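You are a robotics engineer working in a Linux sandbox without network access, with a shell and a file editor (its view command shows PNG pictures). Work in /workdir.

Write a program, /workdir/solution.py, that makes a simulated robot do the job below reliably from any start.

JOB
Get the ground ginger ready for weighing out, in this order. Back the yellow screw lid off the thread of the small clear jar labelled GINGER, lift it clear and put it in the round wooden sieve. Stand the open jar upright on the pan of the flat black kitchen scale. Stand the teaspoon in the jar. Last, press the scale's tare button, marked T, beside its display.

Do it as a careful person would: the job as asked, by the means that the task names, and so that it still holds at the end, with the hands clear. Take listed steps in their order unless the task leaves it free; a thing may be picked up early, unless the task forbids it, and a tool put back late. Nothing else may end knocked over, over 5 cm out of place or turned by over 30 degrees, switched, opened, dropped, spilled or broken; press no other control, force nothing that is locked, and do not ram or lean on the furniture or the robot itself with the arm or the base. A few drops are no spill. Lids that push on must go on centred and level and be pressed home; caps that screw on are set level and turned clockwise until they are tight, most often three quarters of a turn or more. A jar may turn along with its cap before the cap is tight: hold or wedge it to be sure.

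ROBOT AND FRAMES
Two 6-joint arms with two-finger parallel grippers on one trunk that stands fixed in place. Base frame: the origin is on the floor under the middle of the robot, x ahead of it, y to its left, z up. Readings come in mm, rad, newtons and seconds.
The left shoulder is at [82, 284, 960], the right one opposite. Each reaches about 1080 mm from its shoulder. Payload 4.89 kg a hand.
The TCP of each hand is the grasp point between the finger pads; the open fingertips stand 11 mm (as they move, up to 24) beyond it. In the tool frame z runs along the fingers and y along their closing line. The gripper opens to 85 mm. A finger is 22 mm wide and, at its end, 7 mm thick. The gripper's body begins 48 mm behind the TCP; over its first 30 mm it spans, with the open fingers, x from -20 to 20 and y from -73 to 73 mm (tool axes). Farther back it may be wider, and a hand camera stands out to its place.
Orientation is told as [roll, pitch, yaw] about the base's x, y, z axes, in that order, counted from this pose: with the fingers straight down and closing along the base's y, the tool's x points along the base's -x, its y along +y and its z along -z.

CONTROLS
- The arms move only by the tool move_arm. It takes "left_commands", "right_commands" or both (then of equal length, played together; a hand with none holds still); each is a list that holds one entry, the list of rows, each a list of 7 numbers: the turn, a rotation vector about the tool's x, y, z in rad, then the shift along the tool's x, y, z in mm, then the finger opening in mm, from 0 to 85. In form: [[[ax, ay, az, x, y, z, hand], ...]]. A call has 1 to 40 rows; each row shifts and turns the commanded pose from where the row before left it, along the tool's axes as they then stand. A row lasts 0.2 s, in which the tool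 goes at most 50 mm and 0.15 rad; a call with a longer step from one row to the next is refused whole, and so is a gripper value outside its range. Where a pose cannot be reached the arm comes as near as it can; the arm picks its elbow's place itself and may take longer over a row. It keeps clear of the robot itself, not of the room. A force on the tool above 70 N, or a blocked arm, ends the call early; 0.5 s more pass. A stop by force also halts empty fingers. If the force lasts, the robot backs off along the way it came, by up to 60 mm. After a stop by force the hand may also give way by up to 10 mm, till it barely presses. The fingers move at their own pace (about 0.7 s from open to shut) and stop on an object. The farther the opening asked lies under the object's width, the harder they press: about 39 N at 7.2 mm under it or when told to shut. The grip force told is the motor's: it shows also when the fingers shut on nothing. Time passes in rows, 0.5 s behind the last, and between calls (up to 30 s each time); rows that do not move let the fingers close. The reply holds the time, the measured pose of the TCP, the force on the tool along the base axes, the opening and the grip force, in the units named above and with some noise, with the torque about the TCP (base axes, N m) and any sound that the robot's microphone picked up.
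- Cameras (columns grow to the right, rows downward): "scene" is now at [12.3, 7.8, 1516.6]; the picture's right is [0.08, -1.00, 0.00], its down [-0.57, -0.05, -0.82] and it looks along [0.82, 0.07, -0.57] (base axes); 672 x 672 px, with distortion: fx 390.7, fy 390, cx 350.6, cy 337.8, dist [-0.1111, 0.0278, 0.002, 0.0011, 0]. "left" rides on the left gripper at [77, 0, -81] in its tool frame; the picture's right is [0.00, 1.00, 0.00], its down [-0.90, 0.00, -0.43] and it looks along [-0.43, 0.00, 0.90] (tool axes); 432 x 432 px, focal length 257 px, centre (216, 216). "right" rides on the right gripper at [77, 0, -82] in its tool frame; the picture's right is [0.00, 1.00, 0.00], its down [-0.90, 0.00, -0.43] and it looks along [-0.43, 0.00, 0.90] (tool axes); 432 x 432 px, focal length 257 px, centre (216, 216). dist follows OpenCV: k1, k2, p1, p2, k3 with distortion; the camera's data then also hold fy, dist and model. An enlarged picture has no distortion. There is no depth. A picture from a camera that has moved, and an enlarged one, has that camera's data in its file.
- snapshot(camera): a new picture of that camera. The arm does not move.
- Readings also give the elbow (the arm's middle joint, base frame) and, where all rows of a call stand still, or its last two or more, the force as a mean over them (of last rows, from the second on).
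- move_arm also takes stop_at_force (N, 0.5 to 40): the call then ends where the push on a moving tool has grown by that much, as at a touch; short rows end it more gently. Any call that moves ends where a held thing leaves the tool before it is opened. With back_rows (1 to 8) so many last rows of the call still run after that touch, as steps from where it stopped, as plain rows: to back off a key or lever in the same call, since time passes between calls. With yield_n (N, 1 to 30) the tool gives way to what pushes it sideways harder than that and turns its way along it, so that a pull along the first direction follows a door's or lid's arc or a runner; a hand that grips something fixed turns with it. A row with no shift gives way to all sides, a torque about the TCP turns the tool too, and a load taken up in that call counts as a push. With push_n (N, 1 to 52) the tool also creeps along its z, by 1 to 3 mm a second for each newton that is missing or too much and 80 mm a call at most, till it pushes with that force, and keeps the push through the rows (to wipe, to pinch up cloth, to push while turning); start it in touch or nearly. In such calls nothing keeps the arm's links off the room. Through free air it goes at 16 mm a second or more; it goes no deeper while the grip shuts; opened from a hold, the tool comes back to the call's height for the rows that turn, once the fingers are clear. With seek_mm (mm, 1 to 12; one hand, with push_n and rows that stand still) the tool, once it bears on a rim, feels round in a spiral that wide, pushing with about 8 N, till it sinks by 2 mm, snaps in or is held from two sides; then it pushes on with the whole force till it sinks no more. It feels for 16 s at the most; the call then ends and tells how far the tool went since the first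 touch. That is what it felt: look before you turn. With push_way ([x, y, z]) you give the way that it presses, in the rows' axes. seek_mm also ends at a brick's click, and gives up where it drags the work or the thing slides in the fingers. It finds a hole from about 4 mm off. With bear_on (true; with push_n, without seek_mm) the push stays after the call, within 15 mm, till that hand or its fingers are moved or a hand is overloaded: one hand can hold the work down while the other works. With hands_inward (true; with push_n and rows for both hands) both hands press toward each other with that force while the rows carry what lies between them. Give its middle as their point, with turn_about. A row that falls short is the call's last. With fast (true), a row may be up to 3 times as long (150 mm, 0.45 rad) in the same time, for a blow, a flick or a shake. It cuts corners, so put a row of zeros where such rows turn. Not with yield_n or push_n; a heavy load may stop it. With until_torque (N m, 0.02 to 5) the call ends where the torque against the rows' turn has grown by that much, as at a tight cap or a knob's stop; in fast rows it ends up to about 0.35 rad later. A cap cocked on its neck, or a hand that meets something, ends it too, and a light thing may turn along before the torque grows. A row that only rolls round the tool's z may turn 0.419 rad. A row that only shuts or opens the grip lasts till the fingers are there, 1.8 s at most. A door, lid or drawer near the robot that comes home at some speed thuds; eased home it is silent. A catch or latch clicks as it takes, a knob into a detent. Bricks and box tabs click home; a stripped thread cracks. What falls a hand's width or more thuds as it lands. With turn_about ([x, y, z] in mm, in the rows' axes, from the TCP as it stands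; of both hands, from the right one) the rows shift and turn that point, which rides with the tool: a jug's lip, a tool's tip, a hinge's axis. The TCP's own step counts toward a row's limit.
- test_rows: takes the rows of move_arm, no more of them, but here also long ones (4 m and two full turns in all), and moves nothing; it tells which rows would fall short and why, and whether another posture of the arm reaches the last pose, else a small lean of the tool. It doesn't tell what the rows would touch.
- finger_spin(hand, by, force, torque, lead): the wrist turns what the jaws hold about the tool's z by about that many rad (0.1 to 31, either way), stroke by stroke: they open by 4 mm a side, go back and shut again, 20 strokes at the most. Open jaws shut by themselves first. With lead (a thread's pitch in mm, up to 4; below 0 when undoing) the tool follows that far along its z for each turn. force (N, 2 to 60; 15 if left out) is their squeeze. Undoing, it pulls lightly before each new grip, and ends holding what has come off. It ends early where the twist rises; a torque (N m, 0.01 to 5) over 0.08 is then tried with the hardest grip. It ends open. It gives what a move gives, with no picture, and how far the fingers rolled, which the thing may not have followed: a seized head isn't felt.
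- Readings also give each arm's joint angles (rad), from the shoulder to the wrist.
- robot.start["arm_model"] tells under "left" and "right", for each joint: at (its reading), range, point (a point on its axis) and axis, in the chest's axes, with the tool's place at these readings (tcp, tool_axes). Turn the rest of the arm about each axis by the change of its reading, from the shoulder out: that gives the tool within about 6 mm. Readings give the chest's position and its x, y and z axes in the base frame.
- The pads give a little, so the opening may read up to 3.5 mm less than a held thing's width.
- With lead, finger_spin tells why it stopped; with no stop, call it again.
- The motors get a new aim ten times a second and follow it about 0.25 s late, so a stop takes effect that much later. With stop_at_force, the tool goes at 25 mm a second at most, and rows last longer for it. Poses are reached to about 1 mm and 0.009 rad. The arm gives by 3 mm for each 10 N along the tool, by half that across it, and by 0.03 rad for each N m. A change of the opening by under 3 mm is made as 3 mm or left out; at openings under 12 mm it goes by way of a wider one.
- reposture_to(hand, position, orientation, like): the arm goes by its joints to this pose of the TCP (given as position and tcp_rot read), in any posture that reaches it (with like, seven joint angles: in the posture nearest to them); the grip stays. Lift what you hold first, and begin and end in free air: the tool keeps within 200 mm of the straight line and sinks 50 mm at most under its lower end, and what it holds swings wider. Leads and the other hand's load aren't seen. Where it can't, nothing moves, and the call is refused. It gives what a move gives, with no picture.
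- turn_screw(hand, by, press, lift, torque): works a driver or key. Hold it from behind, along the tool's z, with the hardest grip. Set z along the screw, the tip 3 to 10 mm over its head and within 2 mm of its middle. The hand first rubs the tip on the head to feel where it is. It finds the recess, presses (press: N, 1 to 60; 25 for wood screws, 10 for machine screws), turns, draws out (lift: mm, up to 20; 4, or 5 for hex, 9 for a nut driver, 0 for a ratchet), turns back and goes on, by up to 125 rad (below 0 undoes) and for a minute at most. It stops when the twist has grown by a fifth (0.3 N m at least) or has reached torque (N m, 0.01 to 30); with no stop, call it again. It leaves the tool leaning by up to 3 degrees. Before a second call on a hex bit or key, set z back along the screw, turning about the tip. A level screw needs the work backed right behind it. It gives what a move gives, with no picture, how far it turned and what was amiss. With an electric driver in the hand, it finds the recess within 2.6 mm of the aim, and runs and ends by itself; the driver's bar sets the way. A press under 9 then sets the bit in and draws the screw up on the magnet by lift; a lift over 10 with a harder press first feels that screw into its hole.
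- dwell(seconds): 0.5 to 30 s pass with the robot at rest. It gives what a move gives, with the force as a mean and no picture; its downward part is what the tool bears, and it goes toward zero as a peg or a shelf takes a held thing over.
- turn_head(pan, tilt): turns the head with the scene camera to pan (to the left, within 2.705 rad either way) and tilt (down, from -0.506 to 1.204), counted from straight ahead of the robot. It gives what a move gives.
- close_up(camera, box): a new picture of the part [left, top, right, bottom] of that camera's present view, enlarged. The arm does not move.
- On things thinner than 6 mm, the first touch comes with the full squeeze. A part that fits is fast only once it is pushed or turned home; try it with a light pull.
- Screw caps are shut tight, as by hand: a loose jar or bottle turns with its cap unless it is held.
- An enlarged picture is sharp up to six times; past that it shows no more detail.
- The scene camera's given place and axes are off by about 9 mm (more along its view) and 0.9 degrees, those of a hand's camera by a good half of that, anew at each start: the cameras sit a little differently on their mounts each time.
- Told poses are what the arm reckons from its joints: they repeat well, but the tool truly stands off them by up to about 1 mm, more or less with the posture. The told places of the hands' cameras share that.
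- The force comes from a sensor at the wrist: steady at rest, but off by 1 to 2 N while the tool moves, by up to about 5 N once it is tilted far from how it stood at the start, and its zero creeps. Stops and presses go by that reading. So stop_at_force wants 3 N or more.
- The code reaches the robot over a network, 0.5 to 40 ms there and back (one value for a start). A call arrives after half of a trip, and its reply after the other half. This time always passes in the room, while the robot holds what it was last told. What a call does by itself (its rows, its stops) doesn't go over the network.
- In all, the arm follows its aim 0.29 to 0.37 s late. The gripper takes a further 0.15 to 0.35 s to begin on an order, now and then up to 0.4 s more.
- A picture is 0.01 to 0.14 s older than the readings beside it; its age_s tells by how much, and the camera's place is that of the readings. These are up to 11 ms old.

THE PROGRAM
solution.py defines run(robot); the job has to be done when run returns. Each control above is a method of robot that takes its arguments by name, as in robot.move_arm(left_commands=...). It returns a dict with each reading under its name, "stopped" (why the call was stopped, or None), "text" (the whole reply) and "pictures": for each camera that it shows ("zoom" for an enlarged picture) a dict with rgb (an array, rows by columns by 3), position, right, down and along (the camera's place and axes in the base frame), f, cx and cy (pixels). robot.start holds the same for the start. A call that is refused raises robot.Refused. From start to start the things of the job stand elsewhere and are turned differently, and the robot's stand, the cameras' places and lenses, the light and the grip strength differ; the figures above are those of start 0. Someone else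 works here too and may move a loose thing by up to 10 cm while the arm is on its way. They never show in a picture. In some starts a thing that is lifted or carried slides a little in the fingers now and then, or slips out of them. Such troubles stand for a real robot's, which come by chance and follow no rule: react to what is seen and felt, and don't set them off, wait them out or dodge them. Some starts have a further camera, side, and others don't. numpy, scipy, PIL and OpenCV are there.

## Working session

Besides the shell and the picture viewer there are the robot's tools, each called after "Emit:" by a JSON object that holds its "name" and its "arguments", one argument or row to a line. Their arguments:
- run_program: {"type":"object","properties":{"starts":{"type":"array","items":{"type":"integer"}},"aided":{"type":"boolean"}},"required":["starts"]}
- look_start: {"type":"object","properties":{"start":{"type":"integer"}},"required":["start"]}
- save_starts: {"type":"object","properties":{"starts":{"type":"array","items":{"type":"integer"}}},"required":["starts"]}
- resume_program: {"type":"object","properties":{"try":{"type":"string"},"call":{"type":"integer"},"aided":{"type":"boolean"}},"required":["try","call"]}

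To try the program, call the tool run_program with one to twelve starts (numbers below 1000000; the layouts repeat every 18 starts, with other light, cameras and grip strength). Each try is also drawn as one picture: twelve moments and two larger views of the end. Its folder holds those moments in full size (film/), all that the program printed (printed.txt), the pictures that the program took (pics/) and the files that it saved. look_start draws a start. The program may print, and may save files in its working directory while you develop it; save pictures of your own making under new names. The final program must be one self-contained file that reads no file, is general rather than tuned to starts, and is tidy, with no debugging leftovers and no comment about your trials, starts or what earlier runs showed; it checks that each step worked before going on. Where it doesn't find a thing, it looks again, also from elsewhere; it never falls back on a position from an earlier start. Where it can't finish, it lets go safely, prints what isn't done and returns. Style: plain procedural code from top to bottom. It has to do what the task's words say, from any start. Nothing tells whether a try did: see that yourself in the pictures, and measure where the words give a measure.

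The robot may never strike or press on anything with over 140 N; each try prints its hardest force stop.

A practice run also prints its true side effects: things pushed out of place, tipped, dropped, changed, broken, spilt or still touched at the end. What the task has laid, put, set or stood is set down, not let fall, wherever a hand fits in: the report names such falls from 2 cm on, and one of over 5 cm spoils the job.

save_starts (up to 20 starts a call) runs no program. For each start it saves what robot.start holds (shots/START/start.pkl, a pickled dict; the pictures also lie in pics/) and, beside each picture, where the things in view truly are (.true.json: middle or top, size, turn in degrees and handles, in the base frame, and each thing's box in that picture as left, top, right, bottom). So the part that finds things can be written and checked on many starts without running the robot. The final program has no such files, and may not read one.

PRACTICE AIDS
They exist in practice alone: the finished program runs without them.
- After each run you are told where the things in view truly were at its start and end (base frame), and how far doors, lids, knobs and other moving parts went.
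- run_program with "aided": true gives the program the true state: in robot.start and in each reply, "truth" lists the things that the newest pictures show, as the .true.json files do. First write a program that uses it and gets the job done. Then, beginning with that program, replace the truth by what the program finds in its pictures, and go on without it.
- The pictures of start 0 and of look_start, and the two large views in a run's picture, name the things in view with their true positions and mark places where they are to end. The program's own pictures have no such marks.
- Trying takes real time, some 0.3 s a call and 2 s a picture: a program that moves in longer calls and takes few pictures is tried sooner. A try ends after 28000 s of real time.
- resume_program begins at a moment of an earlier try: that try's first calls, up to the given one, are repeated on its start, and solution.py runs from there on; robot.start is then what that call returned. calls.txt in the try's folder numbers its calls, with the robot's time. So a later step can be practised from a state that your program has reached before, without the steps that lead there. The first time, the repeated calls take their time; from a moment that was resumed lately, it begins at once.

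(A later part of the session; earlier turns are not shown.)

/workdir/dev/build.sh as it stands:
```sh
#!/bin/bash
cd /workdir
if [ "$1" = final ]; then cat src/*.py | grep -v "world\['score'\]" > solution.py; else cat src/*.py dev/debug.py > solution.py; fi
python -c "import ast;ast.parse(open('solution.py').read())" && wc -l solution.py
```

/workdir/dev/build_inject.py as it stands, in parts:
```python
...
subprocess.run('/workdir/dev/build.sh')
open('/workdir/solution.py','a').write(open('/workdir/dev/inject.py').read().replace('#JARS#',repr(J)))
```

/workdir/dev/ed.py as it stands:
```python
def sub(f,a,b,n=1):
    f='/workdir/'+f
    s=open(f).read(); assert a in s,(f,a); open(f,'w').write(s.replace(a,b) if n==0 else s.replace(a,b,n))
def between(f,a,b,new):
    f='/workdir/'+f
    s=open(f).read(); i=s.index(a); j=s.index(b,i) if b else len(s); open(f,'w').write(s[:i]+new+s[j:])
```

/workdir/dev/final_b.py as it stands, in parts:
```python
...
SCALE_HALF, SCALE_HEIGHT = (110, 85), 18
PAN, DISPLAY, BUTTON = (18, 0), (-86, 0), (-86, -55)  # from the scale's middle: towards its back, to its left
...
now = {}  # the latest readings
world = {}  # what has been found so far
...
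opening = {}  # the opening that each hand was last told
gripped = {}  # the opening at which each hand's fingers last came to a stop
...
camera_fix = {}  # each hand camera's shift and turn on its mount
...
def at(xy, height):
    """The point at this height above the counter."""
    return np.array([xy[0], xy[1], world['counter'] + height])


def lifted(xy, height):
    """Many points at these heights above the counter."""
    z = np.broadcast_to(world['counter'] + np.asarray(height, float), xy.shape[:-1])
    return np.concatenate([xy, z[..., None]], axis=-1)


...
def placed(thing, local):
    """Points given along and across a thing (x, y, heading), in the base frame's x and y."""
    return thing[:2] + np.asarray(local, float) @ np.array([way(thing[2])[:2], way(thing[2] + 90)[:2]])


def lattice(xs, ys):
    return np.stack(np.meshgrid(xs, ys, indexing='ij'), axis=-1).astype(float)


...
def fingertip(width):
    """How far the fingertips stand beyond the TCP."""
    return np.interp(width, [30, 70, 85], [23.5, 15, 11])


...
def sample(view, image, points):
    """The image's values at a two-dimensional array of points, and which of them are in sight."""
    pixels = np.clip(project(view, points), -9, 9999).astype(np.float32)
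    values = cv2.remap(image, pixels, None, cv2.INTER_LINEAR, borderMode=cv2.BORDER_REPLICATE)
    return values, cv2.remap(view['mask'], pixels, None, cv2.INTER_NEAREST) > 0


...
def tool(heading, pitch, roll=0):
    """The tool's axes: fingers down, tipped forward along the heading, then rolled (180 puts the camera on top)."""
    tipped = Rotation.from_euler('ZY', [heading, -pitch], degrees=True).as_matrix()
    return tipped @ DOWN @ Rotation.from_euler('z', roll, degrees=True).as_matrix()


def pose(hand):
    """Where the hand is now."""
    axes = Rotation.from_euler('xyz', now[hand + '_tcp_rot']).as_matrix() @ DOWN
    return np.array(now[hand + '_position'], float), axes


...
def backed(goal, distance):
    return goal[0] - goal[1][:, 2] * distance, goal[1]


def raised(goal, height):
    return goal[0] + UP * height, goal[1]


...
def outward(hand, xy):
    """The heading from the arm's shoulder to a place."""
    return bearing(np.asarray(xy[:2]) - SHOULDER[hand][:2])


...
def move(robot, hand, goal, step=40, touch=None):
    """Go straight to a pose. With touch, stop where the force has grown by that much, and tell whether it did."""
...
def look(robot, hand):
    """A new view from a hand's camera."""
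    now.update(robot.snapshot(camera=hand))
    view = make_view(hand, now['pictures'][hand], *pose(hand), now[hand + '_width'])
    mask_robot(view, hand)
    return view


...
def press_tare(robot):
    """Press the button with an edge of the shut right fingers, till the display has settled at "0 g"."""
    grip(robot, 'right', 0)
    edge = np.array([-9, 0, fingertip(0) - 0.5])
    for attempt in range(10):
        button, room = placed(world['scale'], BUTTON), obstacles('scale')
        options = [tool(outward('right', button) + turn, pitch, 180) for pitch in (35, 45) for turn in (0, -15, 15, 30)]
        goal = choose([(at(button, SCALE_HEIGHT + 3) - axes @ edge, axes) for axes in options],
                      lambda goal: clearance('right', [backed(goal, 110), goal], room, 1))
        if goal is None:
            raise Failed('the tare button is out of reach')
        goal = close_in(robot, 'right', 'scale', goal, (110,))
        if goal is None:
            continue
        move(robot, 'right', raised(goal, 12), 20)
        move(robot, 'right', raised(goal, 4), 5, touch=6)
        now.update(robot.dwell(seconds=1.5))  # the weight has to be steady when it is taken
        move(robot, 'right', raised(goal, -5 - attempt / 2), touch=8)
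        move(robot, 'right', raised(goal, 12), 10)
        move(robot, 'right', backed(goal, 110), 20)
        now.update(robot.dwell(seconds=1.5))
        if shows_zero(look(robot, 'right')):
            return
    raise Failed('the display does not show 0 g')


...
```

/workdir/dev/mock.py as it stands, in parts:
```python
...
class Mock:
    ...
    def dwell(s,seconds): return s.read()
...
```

View /workdir/dev/t.png

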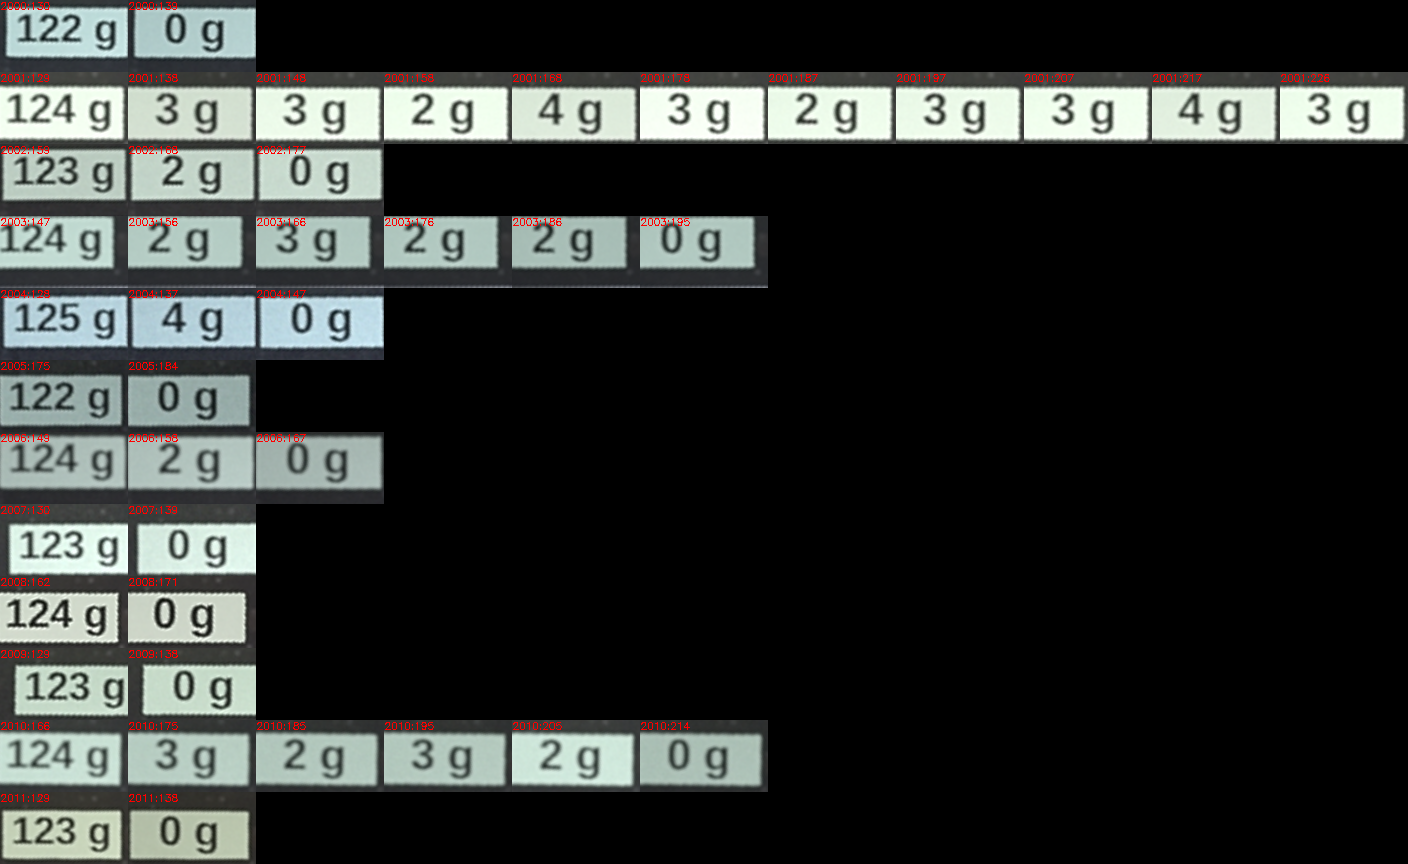

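```bash
cd /workdir && ls -d runs/02[4-9]* runs/030* | tr '\n' ' '; for r in $(ls -d runs/02[5-8]* runs/030* | awk -F_ '!s[$1]++'); do echo; echo "=== $r"; wc -l < $r/solution.py; if [ $(wc -l < $r/solution.py) -lt 200 ]; then cat $r/solution.py; else sed -n '/^def press_tare/,/^def withdraw/p' $r/solution.py | head -40; tail -25 $r/solution.py | cut -c1-200; fi; head -c 600 $r/printed.txt; done
```

```text
runs/024_start113 runs/025_start113 runs/026_start113 runs/027_start113 runs/028_start113 runs/029_start1020 runs/029_start1021 runs/029_start1022 runs/029_start1023 runs/029_start1024 runs/029_start1025 runs/029_start53 runs/029_start62 runs/030_start1020 
=== runs/025_start113
8
import numpy as np, cv2
def run(robot):
    ims=[]
    for i in range(24):
        r=robot.close_up(camera='right', box=[130,150,290,310])
        ims.append(cv2.resize(np.ascontiguousarray(r['pictures']['zoom']['rgb']),(200,200)))
        robot.dwell(seconds=1.0 if i<12 else 4.0)
    cv2.imwrite('watch.png',np.vstack([np.hstack(ims[i:i+8]) for i in (0,8,16)])[...,::-1])

=== runs/026_start113
1483
def press_tare(robot):
    """Press the button with an edge of the shut right fingers, till the display's writing is as short as "0 g"."""
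    grip(robot, 'right', 0)
    edge = np.array([-9, 0, fingertip(0) - 0.5])
    for attempt in range(6):
        button, room = placed(world['scale'], BUTTON), obstacles('scale')
        options = [tool(outward('right', button) + turn, pitch, 180) for pitch in (35, 45) for turn in (0, -15, 15, 30)]
        goal = choose([(at(button, SCALE_HEIGHT + 3) - axes @ edge, axes) for axes in options],
                      lambda goal: clearance('right', [backed(goal, 110), goal], room, 1))
        if goal is None:
            raise Failed('the tare button is out of reach')
        goal = close_in(robot, 'right', 'scale', goal, (110,))
        if goal is None:
            continue
        move(robot, 'right', raised(goal, 12), 20)
        move(robot, 'right', raised(goal, -10), 1.5, touch=6 + attempt)
        move(robot, 'right', raised(goal, 12), 10)
        move(robot, 'right', backed(goal, 110), 20)
        if writing_width(look(robot, 'right')) < 33:
            return
    raise Failed('the display does not show 0 g')


def withdraw(robot):
def press_tare(robot):
    ims=[]
    def shot(tag):
        v=look(robot,'right'); grid=lattice(np.arange(-12,12,0.5),np.arange(-27,27,0.5))
        a=sample(v,v['light'],lifted(placed(world['scale'],DISPLAY+grid),SCALE_HEIGHT))[0]
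        a=np.clip((a-a.min())/(a.max()-a.min())*255,0,255).astype(np.uint8)[::-1,::-1]
        a=np.vstack([a,np.full((18,a.shape[1]),255,np.uint8)]).copy(); cv2.putText(a,'%s %.0f'%(tag,now['t']),(1,62),0,0.4,0,1); ims.append(a)
    grip(robot,'right',0)
    edge=np.array([-9,0,fingertip(0)-0.5]); button=placed(world['scale'],BUTTON); axes=tool(outward('right',button),35,180)
    goal=(at(button,SCALE_HEIGHT+3)-axes@edge,axes)
    goal=close_in(robot,'right','scale',goal,(110,))
    for i in range(6):
        move(robot,'right',backed(goal,110-10*(i%2==0)),5); shot('move')
    for i in range(4):
        now.update(robot.dwell(seconds=1.0)); shot('dwell')
    for i in range(6):
    def shot(tag):
        v=look(robot,'right'); grid=lattice(np.arange(-12,12,0.5),np.arange(-27,27,0.5))
        a=sample(v,v['light'],lifted(placed(world['scale'],DISPLAY+grid),SCALE_HEIGHT))[0]
        a=np.clip((a-a.min())/(a.max()-a.min())*255,0,255).astype(np.uint8)[::-1,::-1]
        a=np.vstack([a,np.full((18,a.shape[1]),255,np.uint8)]).copy(); cv2.putText(a,'%s %.0f'%(tag,now['t']),(1,62),0,0.4,0,1); ims.append(a)
    grip(robot,'right',0)
    edge=np.array([-9,0,fingertip(0)-0.5]); button=placed(world['scale'],BUTTON); axes=tool(outward('right',button),35,180)
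    goal=(at(button,SCALE_HEIGHT+3)-axes@edge,axes)
    goal=close_in(robot,'right','scale',goal,(110,))
    for i in range(6):
        move(robot,'right',backed(goal,110-10*(i%2==0)),5); shot('move')
    for i in range(4):
        now.update(robot.dwell(seconds=1.0)); shot('dwell')
    for i in range(6):
        move(robot,'right',backed(goal,110-10*(i%2==0)),5); shot('move')
    for i in range(4):
        move(robot,'left',raised(pose('left'),20*(-1)**i),5); shot('left')
    for k in range(5):
        move(robot,'right',raised(goal,12),20)
        move(robot,'right',raised(goal,-10),1.5,touch=6)
        move(robot,'right',raised(goal,12),10)
        move(robot,'right',backed(goal,110),20); shot('PRESS')
        for s in (0.5,1,2):
            now.update(robot.dwell(seconds=s)); shot('dwell')
    cv2.imwrite('watch.png',np.vstack([np.hstack(ims[i:i+10]) for i in range(0,40,10)]))
Done: find the things.
Done: unscrew the lid.
Done: put the lid in the sieve.
Done: stand the jar on the scale.
Done: stand the spoon in the jar.
Done: press the tare button.

=== runs/027_start113
1481
def press_tare(robot):
    """Press the button with an edge of the shut right fingers, till the display's writing is as short as "0 g"."""
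    grip(robot, 'right', 0)
    edge = np.array([-9, 0, fingertip(0) - 0.5])
    for attempt in range(6):
        button, room = placed(world['scale'], BUTTON), obstacles('scale')
        options = [tool(outward('right', button) + turn, pitch, 180) for pitch in (35, 45) for turn in (0, -15, 15, 30)]
        goal = choose([(at(button, SCALE_HEIGHT + 3) - axes @ edge, axes) for axes in options],
                      lambda goal: clearance('right', [backed(goal, 110), goal], room, 1))
        if goal is None:
            raise Failed('the tare button is out of reach')
        goal = close_in(robot, 'right', 'scale', goal, (110,))
        if goal is None:
            continue
        move(robot, 'right', raised(goal, 12), 20)
        move(robot, 'right', raised(goal, -10), 1.5, touch=6 + attempt)
        move(robot, 'right', raised(goal, 12), 10)
        move(robot, 'right', backed(goal, 110), 20)
        if writing_width(look(robot, 'right')) < 33:
            return
    raise Failed('the display does not show 0 g')


def withdraw(robot):
def press_tare(robot):
    ims=[]
    def shot(tag):
        v=look(robot,'right'); grid=lattice(np.arange(-12,12,0.5),np.arange(-27,27,0.5))
        a=sample(v,v['light'],lifted(placed(world['scale'],DISPLAY+grid),SCALE_HEIGHT))[0]
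        a=np.clip((a-a.min())/(a.max()-a.min())*255,0,255).astype(np.uint8)[::-1,::-1]
        a=np.vstack([a,np.full((18,a.shape[1]),255,np.uint8)]).copy(); cv2.putText(a,'%s %.0f'%(tag,now['t']),(1,62),0,0.4,0,1); ims.append(a)
    grip(robot,'right',0); rest(robot,'left')
    edge=np.array([-9,0,fingertip(0)-0.5]); button=placed(world['scale'],BUTTON); axes=tool(outward('right',button),35,180)
    goal=(at(button,SCALE_HEIGHT+3)-axes@edge,axes)
    goal=close_in(robot,'right','scale',goal,(110,))
    def dw(t): now.update(robot.dwell(seconds=t))
    def read(tag):
        move(robot,'right',raised(goal,12),10); move(robot,'right',backed(goal,110),20); dw(1); shot(tag)
    for k in range(8):
        move(robot,'right',raised(goal,12),20)
def press_tare(robot):
    ims=[]
    def shot(tag):
        v=look(robot,'right'); grid=lattice(np.arange(-12,12,0.5),np.arange(-27,27,0.5))
        a=sample(v,v['light'],lifted(placed(world['scale'],DISPLAY+grid),SCALE_HEIGHT))[0]
        a=np.clip((a-a.min())/(a.max()-a.min())*255,0,255).astype(np.uint8)[::-1,::-1]
        a=np.vstack([a,np.full((18,a.shape[1]),255,np.uint8)]).copy(); cv2.putText(a,'%s %.0f'%(tag,now['t']),(1,62),0,0.4,0,1); ims.append(a)
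    grip(robot,'right',0); rest(robot,'left')
    edge=np.array([-9,0,fingertip(0)-0.5]); button=placed(world['scale'],BUTTON); axes=tool(outward('right',button),35,180)
    goal=(at(button,SCALE_HEIGHT+3)-axes@edge,axes)
    goal=close_in(robot,'right','scale',goal,(110,))
    def dw(t): now.update(robot.dwell(seconds=t))
    def read(tag):
        move(robot,'right',raised(goal,12),10); move(robot,'right',backed(goal,110),20); dw(1); shot(tag)
    for k in range(8):
        move(robot,'right',raised(goal,12),20)
        move(robot,'right',raised(goal,-10),1.5,touch=6); z=pose('right')[0][2]-goal[0][2]
        _log('stop',z); dw(1.5); read('hold')
    for k in range(8):
        move(robot,'right',raised(goal,12),20); move(robot,'right',raised(goal,z+3),5); dw(1.5)
        move(robot,'right',raised(goal,z-2.5),10); read('quick')
    for k in range(8):
        move(robot,'right',raised(goal,12),20); move(robot,'right',raised(goal,z+3),5); dw(1.5)
        move(robot,'right',raised(goal,z-2.5),10); dw(1.5); read('q+hold')
    cv2.imwrite('watch.png',np.vstack([np.hstack(ims[i:i+8]) for i in range(0,24,8)]))
Done: find the things.
Done: unscrew the lid.
Done: put the lid in the sieve.
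Done: stand the jar on the scale.
Done: stand the spoon in the jar.
Done: press the tare button.

=== runs/028_start113
1480
def press_tare(robot):
    """Press the button with an edge of the shut right fingers, till the display's writing is as short as "0 g"."""
    grip(robot, 'right', 0)
    edge = np.array([-9, 0, fingertip(0) - 0.5])
    for attempt in range(6):
        button, room = placed(world['scale'], BUTTON), obstacles('scale')
        options = [tool(outward('right', button) + turn, pitch, 180) for pitch in (35, 45) for turn in (0, -15, 15, 30)]
        goal = choose([(at(button, SCALE_HEIGHT + 3) - axes @ edge, axes) for axes in options],
                      lambda goal: clearance('right', [backed(goal, 110), goal], room, 1))
        if goal is None:
            raise Failed('the tare button is out of reach')
        goal = close_in(robot, 'right', 'scale', goal, (110,))
        if goal is None:
            continue
        move(robot, 'right', raised(goal, 12), 20)
        move(robot, 'right', raised(goal, -10), 1.5, touch=6 + attempt)
        move(robot, 'right', raised(goal, 12), 10)
        move(robot, 'right', backed(goal, 110), 20)
        if writing_width(look(robot, 'right')) < 33:
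            return
    raise Failed('the display does not show 0 g')


def withdraw(robot):
def press_tare(robot):
    ims=[]
    def shot(tag):
        v=look(robot,'right'); grid=lattice(np.arange(-12,12,0.5),np.arange(-27,27,0.5))
        a=sample(v,v['light'],lifted(placed(world['scale'],DISPLAY+grid),SCALE_HEIGHT))[0]
        a=np.clip((a-a.min())/(a.max()-a.min())*255,0,255).astype(np.uint8)[::-1,::-1]
        a=np.vstack([a,np.full((18,a.shape[1]),255,np.uint8)]).copy(); cv2.putText(a,'%s %s'%(tag,shows_zero(v)),(1,62),0,0.4,0,1); ims.append(a)
    grip(robot,'right',0); rest(robot,'left')
    edge=np.array([-9,0,fingertip(0)-0.5]); button=placed(world['scale'],BUTTON); axes=tool(outward('right',button),35,180)
    goal=(at(button,SCALE_HEIGHT+3)-axes@edge,axes)
    goal=close_in(robot,'right','scale',goal,(110,))
    def dw(t): now.update(robot.dwell(seconds=t))
    def read(tag):
        move(robot,'right',raised(goal,12),10); move(robot,'right',backed(goal,110),20); dw(1); shot(tag)
    for k in range(8):
        move(robot,'right',raised(goal,12),20); move(robot,'right',raised(goal,4),5); dw(1.5)
    open('debug.txt', 'w').write('\n'.join(_LOG) + '\n')
    _pk.dump(dict(views=_VIEWS, fix=camera_fix, world=world), open('views.pkl', 'wb'))

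def press_tare(robot):
    ims=[]
    def shot(tag):
        v=look(robot,'right'); grid=lattice(np.arange(-12,12,0.5),np.arange(-27,27,0.5))
        a=sample(v,v['light'],lifted(placed(world['scale'],DISPLAY+grid),SCALE_HEIGHT))[0]
        a=np.clip((a-a.min())/(a.max()-a.min())*255,0,255).astype(np.uint8)[::-1,::-1]
        a=np.vstack([a,np.full((18,a.shape[1]),255,np.uint8)]).copy(); cv2.putText(a,'%s %s'%(tag,shows_zero(v)),(1,62),0,0.4,0,1); ims.append(a)
    grip(robot,'right',0); rest(robot,'left')
    edge=np.array([-9,0,fingertip(0)-0.5]); button=placed(world['scale'],BUTTON); axes=tool(outward('right',button),35,180)
    goal=(at(button,SCALE_HEIGHT+3)-axes@edge,axes)
    goal=close_in(robot,'right','scale',goal,(110,))
    def dw(t): now.update(robot.dwell(seconds=t))
    def read(tag):
        move(robot,'right',raised(goal,12),10); move(robot,'right',backed(goal,110),20); dw(1); shot(tag)
    for k in range(8):
        move(robot,'right',raised(goal,12),20); move(robot,'right',raised(goal,4),5); dw(1.5)
        move(robot,'right',raised(goal,-5),touch=8); read('guard')
        move(robot,'right',raised(goal,12),20); move(robot,'right',raised(goal,4),5); dw(1.5)
        move(robot,'right',raised(goal,-4)); read('plain')
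        move(robot,'right',raised(goal,12),20)
        move(robot,'right',raised(goal,-10),1.5,touch=6); read('slow')
    cv2.imwrite('watch.png',np.vstack([np.hstack(ims[i::3]) for i in range(3)]))
Done: find the things.
Done: unscrew the lid.
Done: put the lid in the sieve.
Done: stand the jar on the scale.
Done: stand the spoon in the jar.
Done: press the tare button.

=== runs/030_start1020
7
import numpy as np, cv2
def run(robot):
    ims=[]
    for c in ('left','right'):
        r=robot.snapshot(camera=c); ims.append(np.ascontiguousarray(r['pictures'][c]['rgb']))
        print([t for t in r['truth'] if t['name']=='teaspoon'], r['left_position'], r['left_tcp_rot'], r['left_width'])
    cv2.imwrite('watch.png',np.hstack(ims)[...,::-1])
Traceback (most recent call last):
  File "solution.py", line 6, in run
    print([t for t in r['truth'] if t['name']=='teaspoon'], r['left_position'], r['left_tcp_rot'], r['left_width'])
                                                            ~^^^^^^^^^^^^^^^^^
KeyError: 'left_position'
```

```bash
cd /workdir && python - <<'EOF'
import cv2,numpy as np
ims=[cv2.imread(f'runs/{r}_start113/watch.png') for r in ('026','027','028')]
w=max(i.shape[1] for i in ims)
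cv2.imwrite('dev/t.png',np.vstack([np.pad(i,((0,14),(0,w-i.shape[1]),(0,0))) for i in ims]))
EOF
```

```text
(no output)
```

View /workdir/dev/t.png

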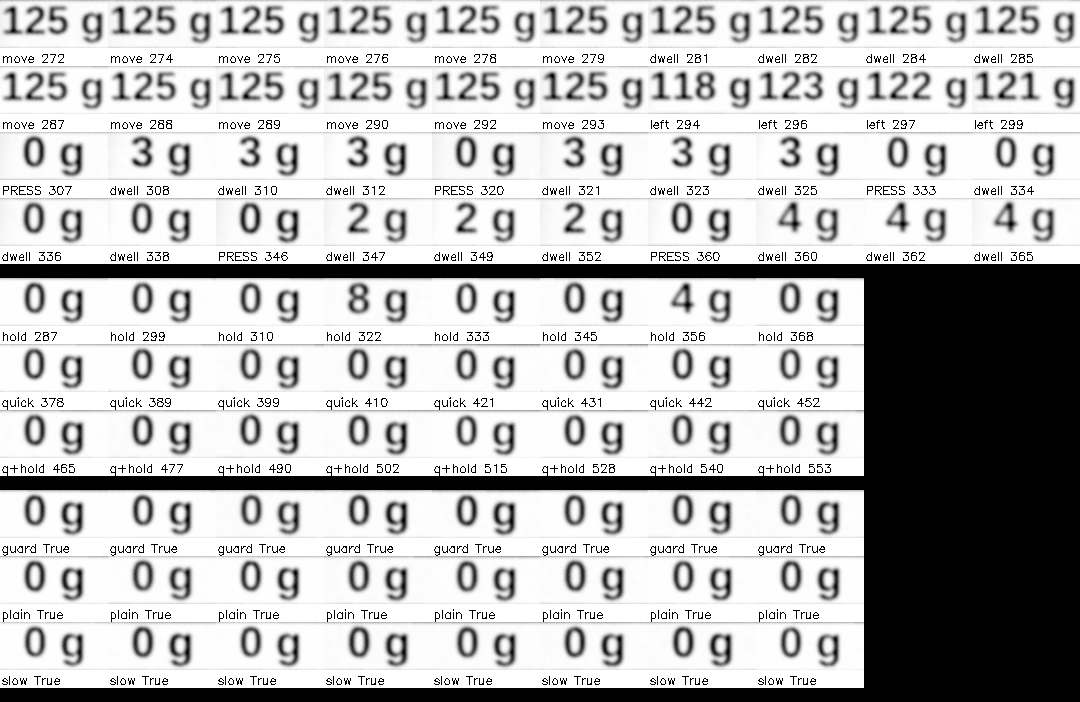

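```bash
cd /workdir && cat > dev/exp_tare.py <<'EOF'

# ===== experiment
def run(robot):
    now.update(robot.start); now.update(robot.dwell(seconds=0.5))
    world['counter'] = 900.; world['scale'] = np.array(SCALE)
    for h in ('left', 'right'): camera_fix[h] = np.zeros(6); opening[h] = round(now[h + '_width']); gripped[h] = now[h + '_width']
    ims, log = [], []
    def shot(tag):
        v = look(robot, 'right'); grid = lattice(np.arange(-16, 16, 0.6), np.arange(-32, 32, 0.6))
        a = np.ascontiguousarray(sample(v, v['rgb'], lifted(placed(world['scale'], DISPLAY + grid), SCALE_HEIGHT))[0][::-1, ::-1])
        a = np.vstack([a, np.full((16, a.shape[1], 3), 255, np.uint8)]).copy(); cv2.putText(a, tag, (1, 65), 0, 0.38, (0, 0, 0), 1); ims.append(a)
    edge = np.array([-9, 0, fingertip(0) - 0.5]); button = placed(world['scale'], BUTTON)
    def target(pitch, turn=0):
        axes = tool(outward('right', button) + turn, pitch, 180)
        return at(button, SCALE_HEIGHT + 3) - axes @ edge, axes
    g0 = target(35)
    def dw(t): now.update(robot.dwell(seconds=t))
    def read(tag, goal):
        log.append('%s z %.1f F %s' % (tag, pose('right')[0][2] - goal[0][2], now['right_force']))
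        move(robot, 'right', raised(goal, 12), 10); move(robot, 'right', backed(goal, 110), 20)
        if goal is not g0: move(robot, 'right', backed(g0, 110), 20)
        dw(1.5); shot(tag)
    def hover(goal, h=4):
        if goal is not g0: move(robot, 'right', backed(goal, 110), 20)
        move(robot, 'right', raised(goal, 12), 20); move(robot, 'right', raised(goal, h), 5, touch=6); dw(1.5)
#BODY#
    n = COLS; ims += [ims[0] * 0] * (-len(ims) % n)
    cv2.imwrite('watch.png', np.vstack([np.hstack(ims[i:i + n]) for i in range(0, len(ims), n)])[..., ::-1])
    open('log.txt', 'w').write('\n'.join(log))
EOF
cat > dev/exp_build.py <<'EOF'
import sys
body=sys.stdin.read(); scale,cols=sys.argv[1:3]
s=open('/workdir/dev/final_b.py').read()+open('/workdir/dev/exp_tare.py').read().replace('#BODY#',body).replace('SCALE)',scale+')').replace('COLS',cols)
open('/workdir/solution.py','w').write(s); compile(s,'x','exec')
EOF
python dev/exp_build.py "[750.,-150.,0.]" 10 <<'EOF'
    g1 = target(60, 10)
    for k in range(5):
        for name in ('slow', 'quick', 'flat', 'hold', 'creep'):
            hover(g0); move(robot, 'right', raised(g0, -5), touch=8); read('now', g0)
            g = g1 if name == 'flat' else g0
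            hover(g)
            if name == 'slow': move(robot, 'right', raised(g, -5), 0.25, touch=6)
            if name == 'creep': move(robot, 'right', raised(g, 2.5), 0.5); dw(1.5); move(robot, 'right', raised(g, -5), 0.1, touch=5)
            if name == 'quick': move(robot, 'right', raised(g, -3))
            if name == 'flat': move(robot, 'right', raised(g, -5), touch=8)
            if name == 'hold': move(robot, 'right', raised(g, -5), touch=8); dw(3)
            read(name, g)
EOF
tail -42 solution.py | head -8
```

```text
    withdraw(robot)

# ===== experiment
def run(robot):
    now.update(robot.start); now.update(robot.dwell(seconds=0.5))
    world['counter'] = 900.; world['scale'] = np.array([750.,-150.,0.])
    for h in ('left', 'right'): camera_fix[h] = np.zeros(6); opening[h] = round(now[h + '_width']); gripped[h] = now[h + '_width']
    ims, log = [], []
```

Emit:
{"name": "resume_program", "arguments": {
  "try": "033_start2001",
  "call": 192
}}

```text
start 2001: the program ran to its end; ended at 968 s after 427 calls; force stops 0; side effects: none; picture: runs/034_start2001/film.png
truly, at the start (base frame, mm): ginger jar middle [765.0, 198.0, 950.0], turned -93.0 degrees; screw lid of the ginger jar middle [765.0, 198.0, 996.0], turned -93.0 degrees; drum sieve middle [988.0, 250.0, 931.0], turned -6.0 degrees; kitchen scale pan top [768.0, -150.0, 918.0], turned -90.0 degrees; teaspoon middle [740.0, 1.0, 907.0], turned 36.0 degrees; phone stand middle [-1510.0, 1580.0, 895.0], turned -174.0 degrees; kitchen scale tare button middle [664.0, -205.0, 919.0], slid to -0.0 (shut 0.0, open 2.0); sponge middle [650.0, 230.0, 916.0]; batch card middle [650.0, 420.0, 901.0], turned -88.0 degrees
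truly, at the end (base frame, mm): ginger jar middle [769.0, -151.0, 968.0], turned -123.0 degrees; screw lid of the ginger jar middle [989.0, 252.0, 923.0], turned 148.0 degrees; drum sieve middle [988.0, 250.0, 931.0], turned -6.0 degrees; kitchen scale pan top [768.0, -150.0, 918.0], turned -90.0 degrees; teaspoon middle [777.0, -154.0, 986.0], turned 147.0 degrees; phone stand middle [-1510.0, 1580.0, 895.0], turned -174.0 degrees; kitchen scale tare button middle [664.0, -205.0, 919.0], slid to -0.0 (shut 0.0, open 2.0); kitchen scale middle [750.0, -150.0, 909.0], turned -90.0 degrees; mug middle [680.0, -430.0, 947.0], turned -160.0 degrees; batch card middle [650.0, 420.0, 901.0], turned -88.0 degrees; sponge middle [650.0, 230.0, 916.0]; rubber stamp middle [820.0, 370.0, 939.0], turned -80.0 degrees; ink pad middle [634.0, 610.0, 906.0], turned 0.0 degrees; desk fan vanes middle [915.0, 563.0, 1165.0], turned to 0.0 degrees (shut 0.0, open 180.0); lid of the ink pad middle [706.0, 610.0, 905.0], turned to 180.0 degrees (shut 0.0, open 180.0); flour scoop middle [1020.0, -210.0, 921.0], turned 88.0 degrees
truly, parts that move: kitchen scale tare button slides from 0 (shut) to 2 (open) mm: -0 at the start, -0 to 2 on the way, -0 at the end; desk fan vanes turns from 0 (shut) to 180 (open) degrees: 0 at the start, 0 to 0 on the way, 0 at the end; lid of the ink pad turns from 0 (shut) to 180 (open) degrees: 180 at the start, 180 to 180 on the way, 180 at the end; desk fan speed dial turns from 0 (shut) to 120 (open) degrees: 0 at the start, 0 to 0 on the way, 0 at the end; top drawer slides from 0 (shut) to 455 (open) mm: 0 at the start, 0 to 0 on the way, 0 at the end; second drawer slides from 0 (shut) to 455 (open) mm: 0 at the start, 0 to 0 on the way, 0 at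 the end; left cupboard door turns from 0 (shut) to 108 (open) degrees: 0 at the start, 0 to 0 on the way, 0 at the end
```

View /workdir/runs/034_start2001/watch.png

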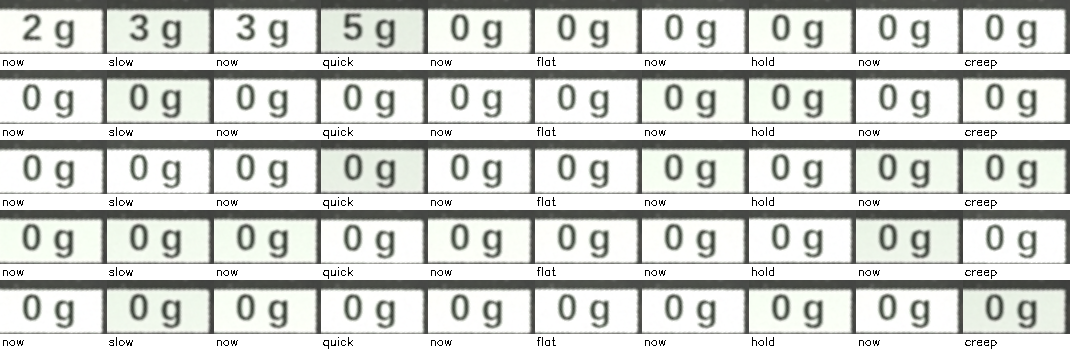

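```bash
cd /workdir && cp dev/final_b.py solution.py; head -20 runs/034_start2001/log.txt
```

```text
now z -0.1 F [2.6, 0.6, 2.5]
slow z -0.1 F [1.6, 0.4, 2.1]
now z -0.2 F [1.4, 0.3, 1.5]
quick z -0.6 F [2.2, 0.4, 6.9]
now z -0.0 F [0.6, 0.4, 1.6]
flat z 0.4 F [1.3, 1.0, 2.1]
now z -0.2 F [1.5, 0.4, 2.0]
hold z -0.0 F [2.4, 1.0, 2.4]
now z -0.0 F [1.0, 1.5, 2.0]
creep z -0.1 F [2.5, 1.3, 1.5]
now z -0.2 F [1.9, 1.1, 2.5]
slow z 0.2 F [2.2, 0.8, 3.2]
now z -0.2 F [1.1, 1.0, 2.1]
quick z -0.4 F [-0.6, -0.4, 5.9]
now z -0.2 F [2.1, 1.3, 2.1]
flat z -0.1 F [2.0, 1.7, 1.6]
now z 0.1 F [1.7, 0.1, 2.3]
hold z -0.2 F [1.8, 1.0, 2.2]
now z 0.2 F [1.5, 0.9, 1.4]
creep z -0.3 F [1.8, 1.6, 2.4]
```

```bash
cd /workdir && python - <<'EOF'
import sys; sys.path.insert(0,'dev')
from ed import sub
sub('src/g_job.py', '''    """Press the button with an edge of the shut right fingers, till the display has settled at "0 g"."""
''', '''    """Press the button with an edge of the shut right fingers, again while the display drifts away from "0 g"."""
''')
sub('src/g_job.py', """    for attempt in range(10):
        button, room""", """    for attempt in range(30):
        button, room""")
sub('src/g_job.py', "raised(goal, -5 - attempt / 2), touch=8)", "raised(goal, -5 - min(attempt / 2, 5)), touch=8)")
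EOF
dev/build.sh final && awk 'length>120{print FILENAME": "FNR}' solution.py; diff dev/final_b.py solution.py; cp solution.py dev/final_c.py
```

```text
1394 solution.py
1338c1338
<     """Press the button with an edge of the shut right fingers, till the display has settled at "0 g"."""
---
>     """Press the button with an edge of the shut right fingers, again while the display drifts away from "0 g"."""
1341c1341
<     for attempt in range(10):
---
>     for attempt in range(30):
1354c1354
<         move(robot, 'right', raised(goal, -5 - attempt / 2), touch=8)
---
>         move(robot, 'right', raised(goal, -5 - min(attempt / 2, 5)), touch=8)
```

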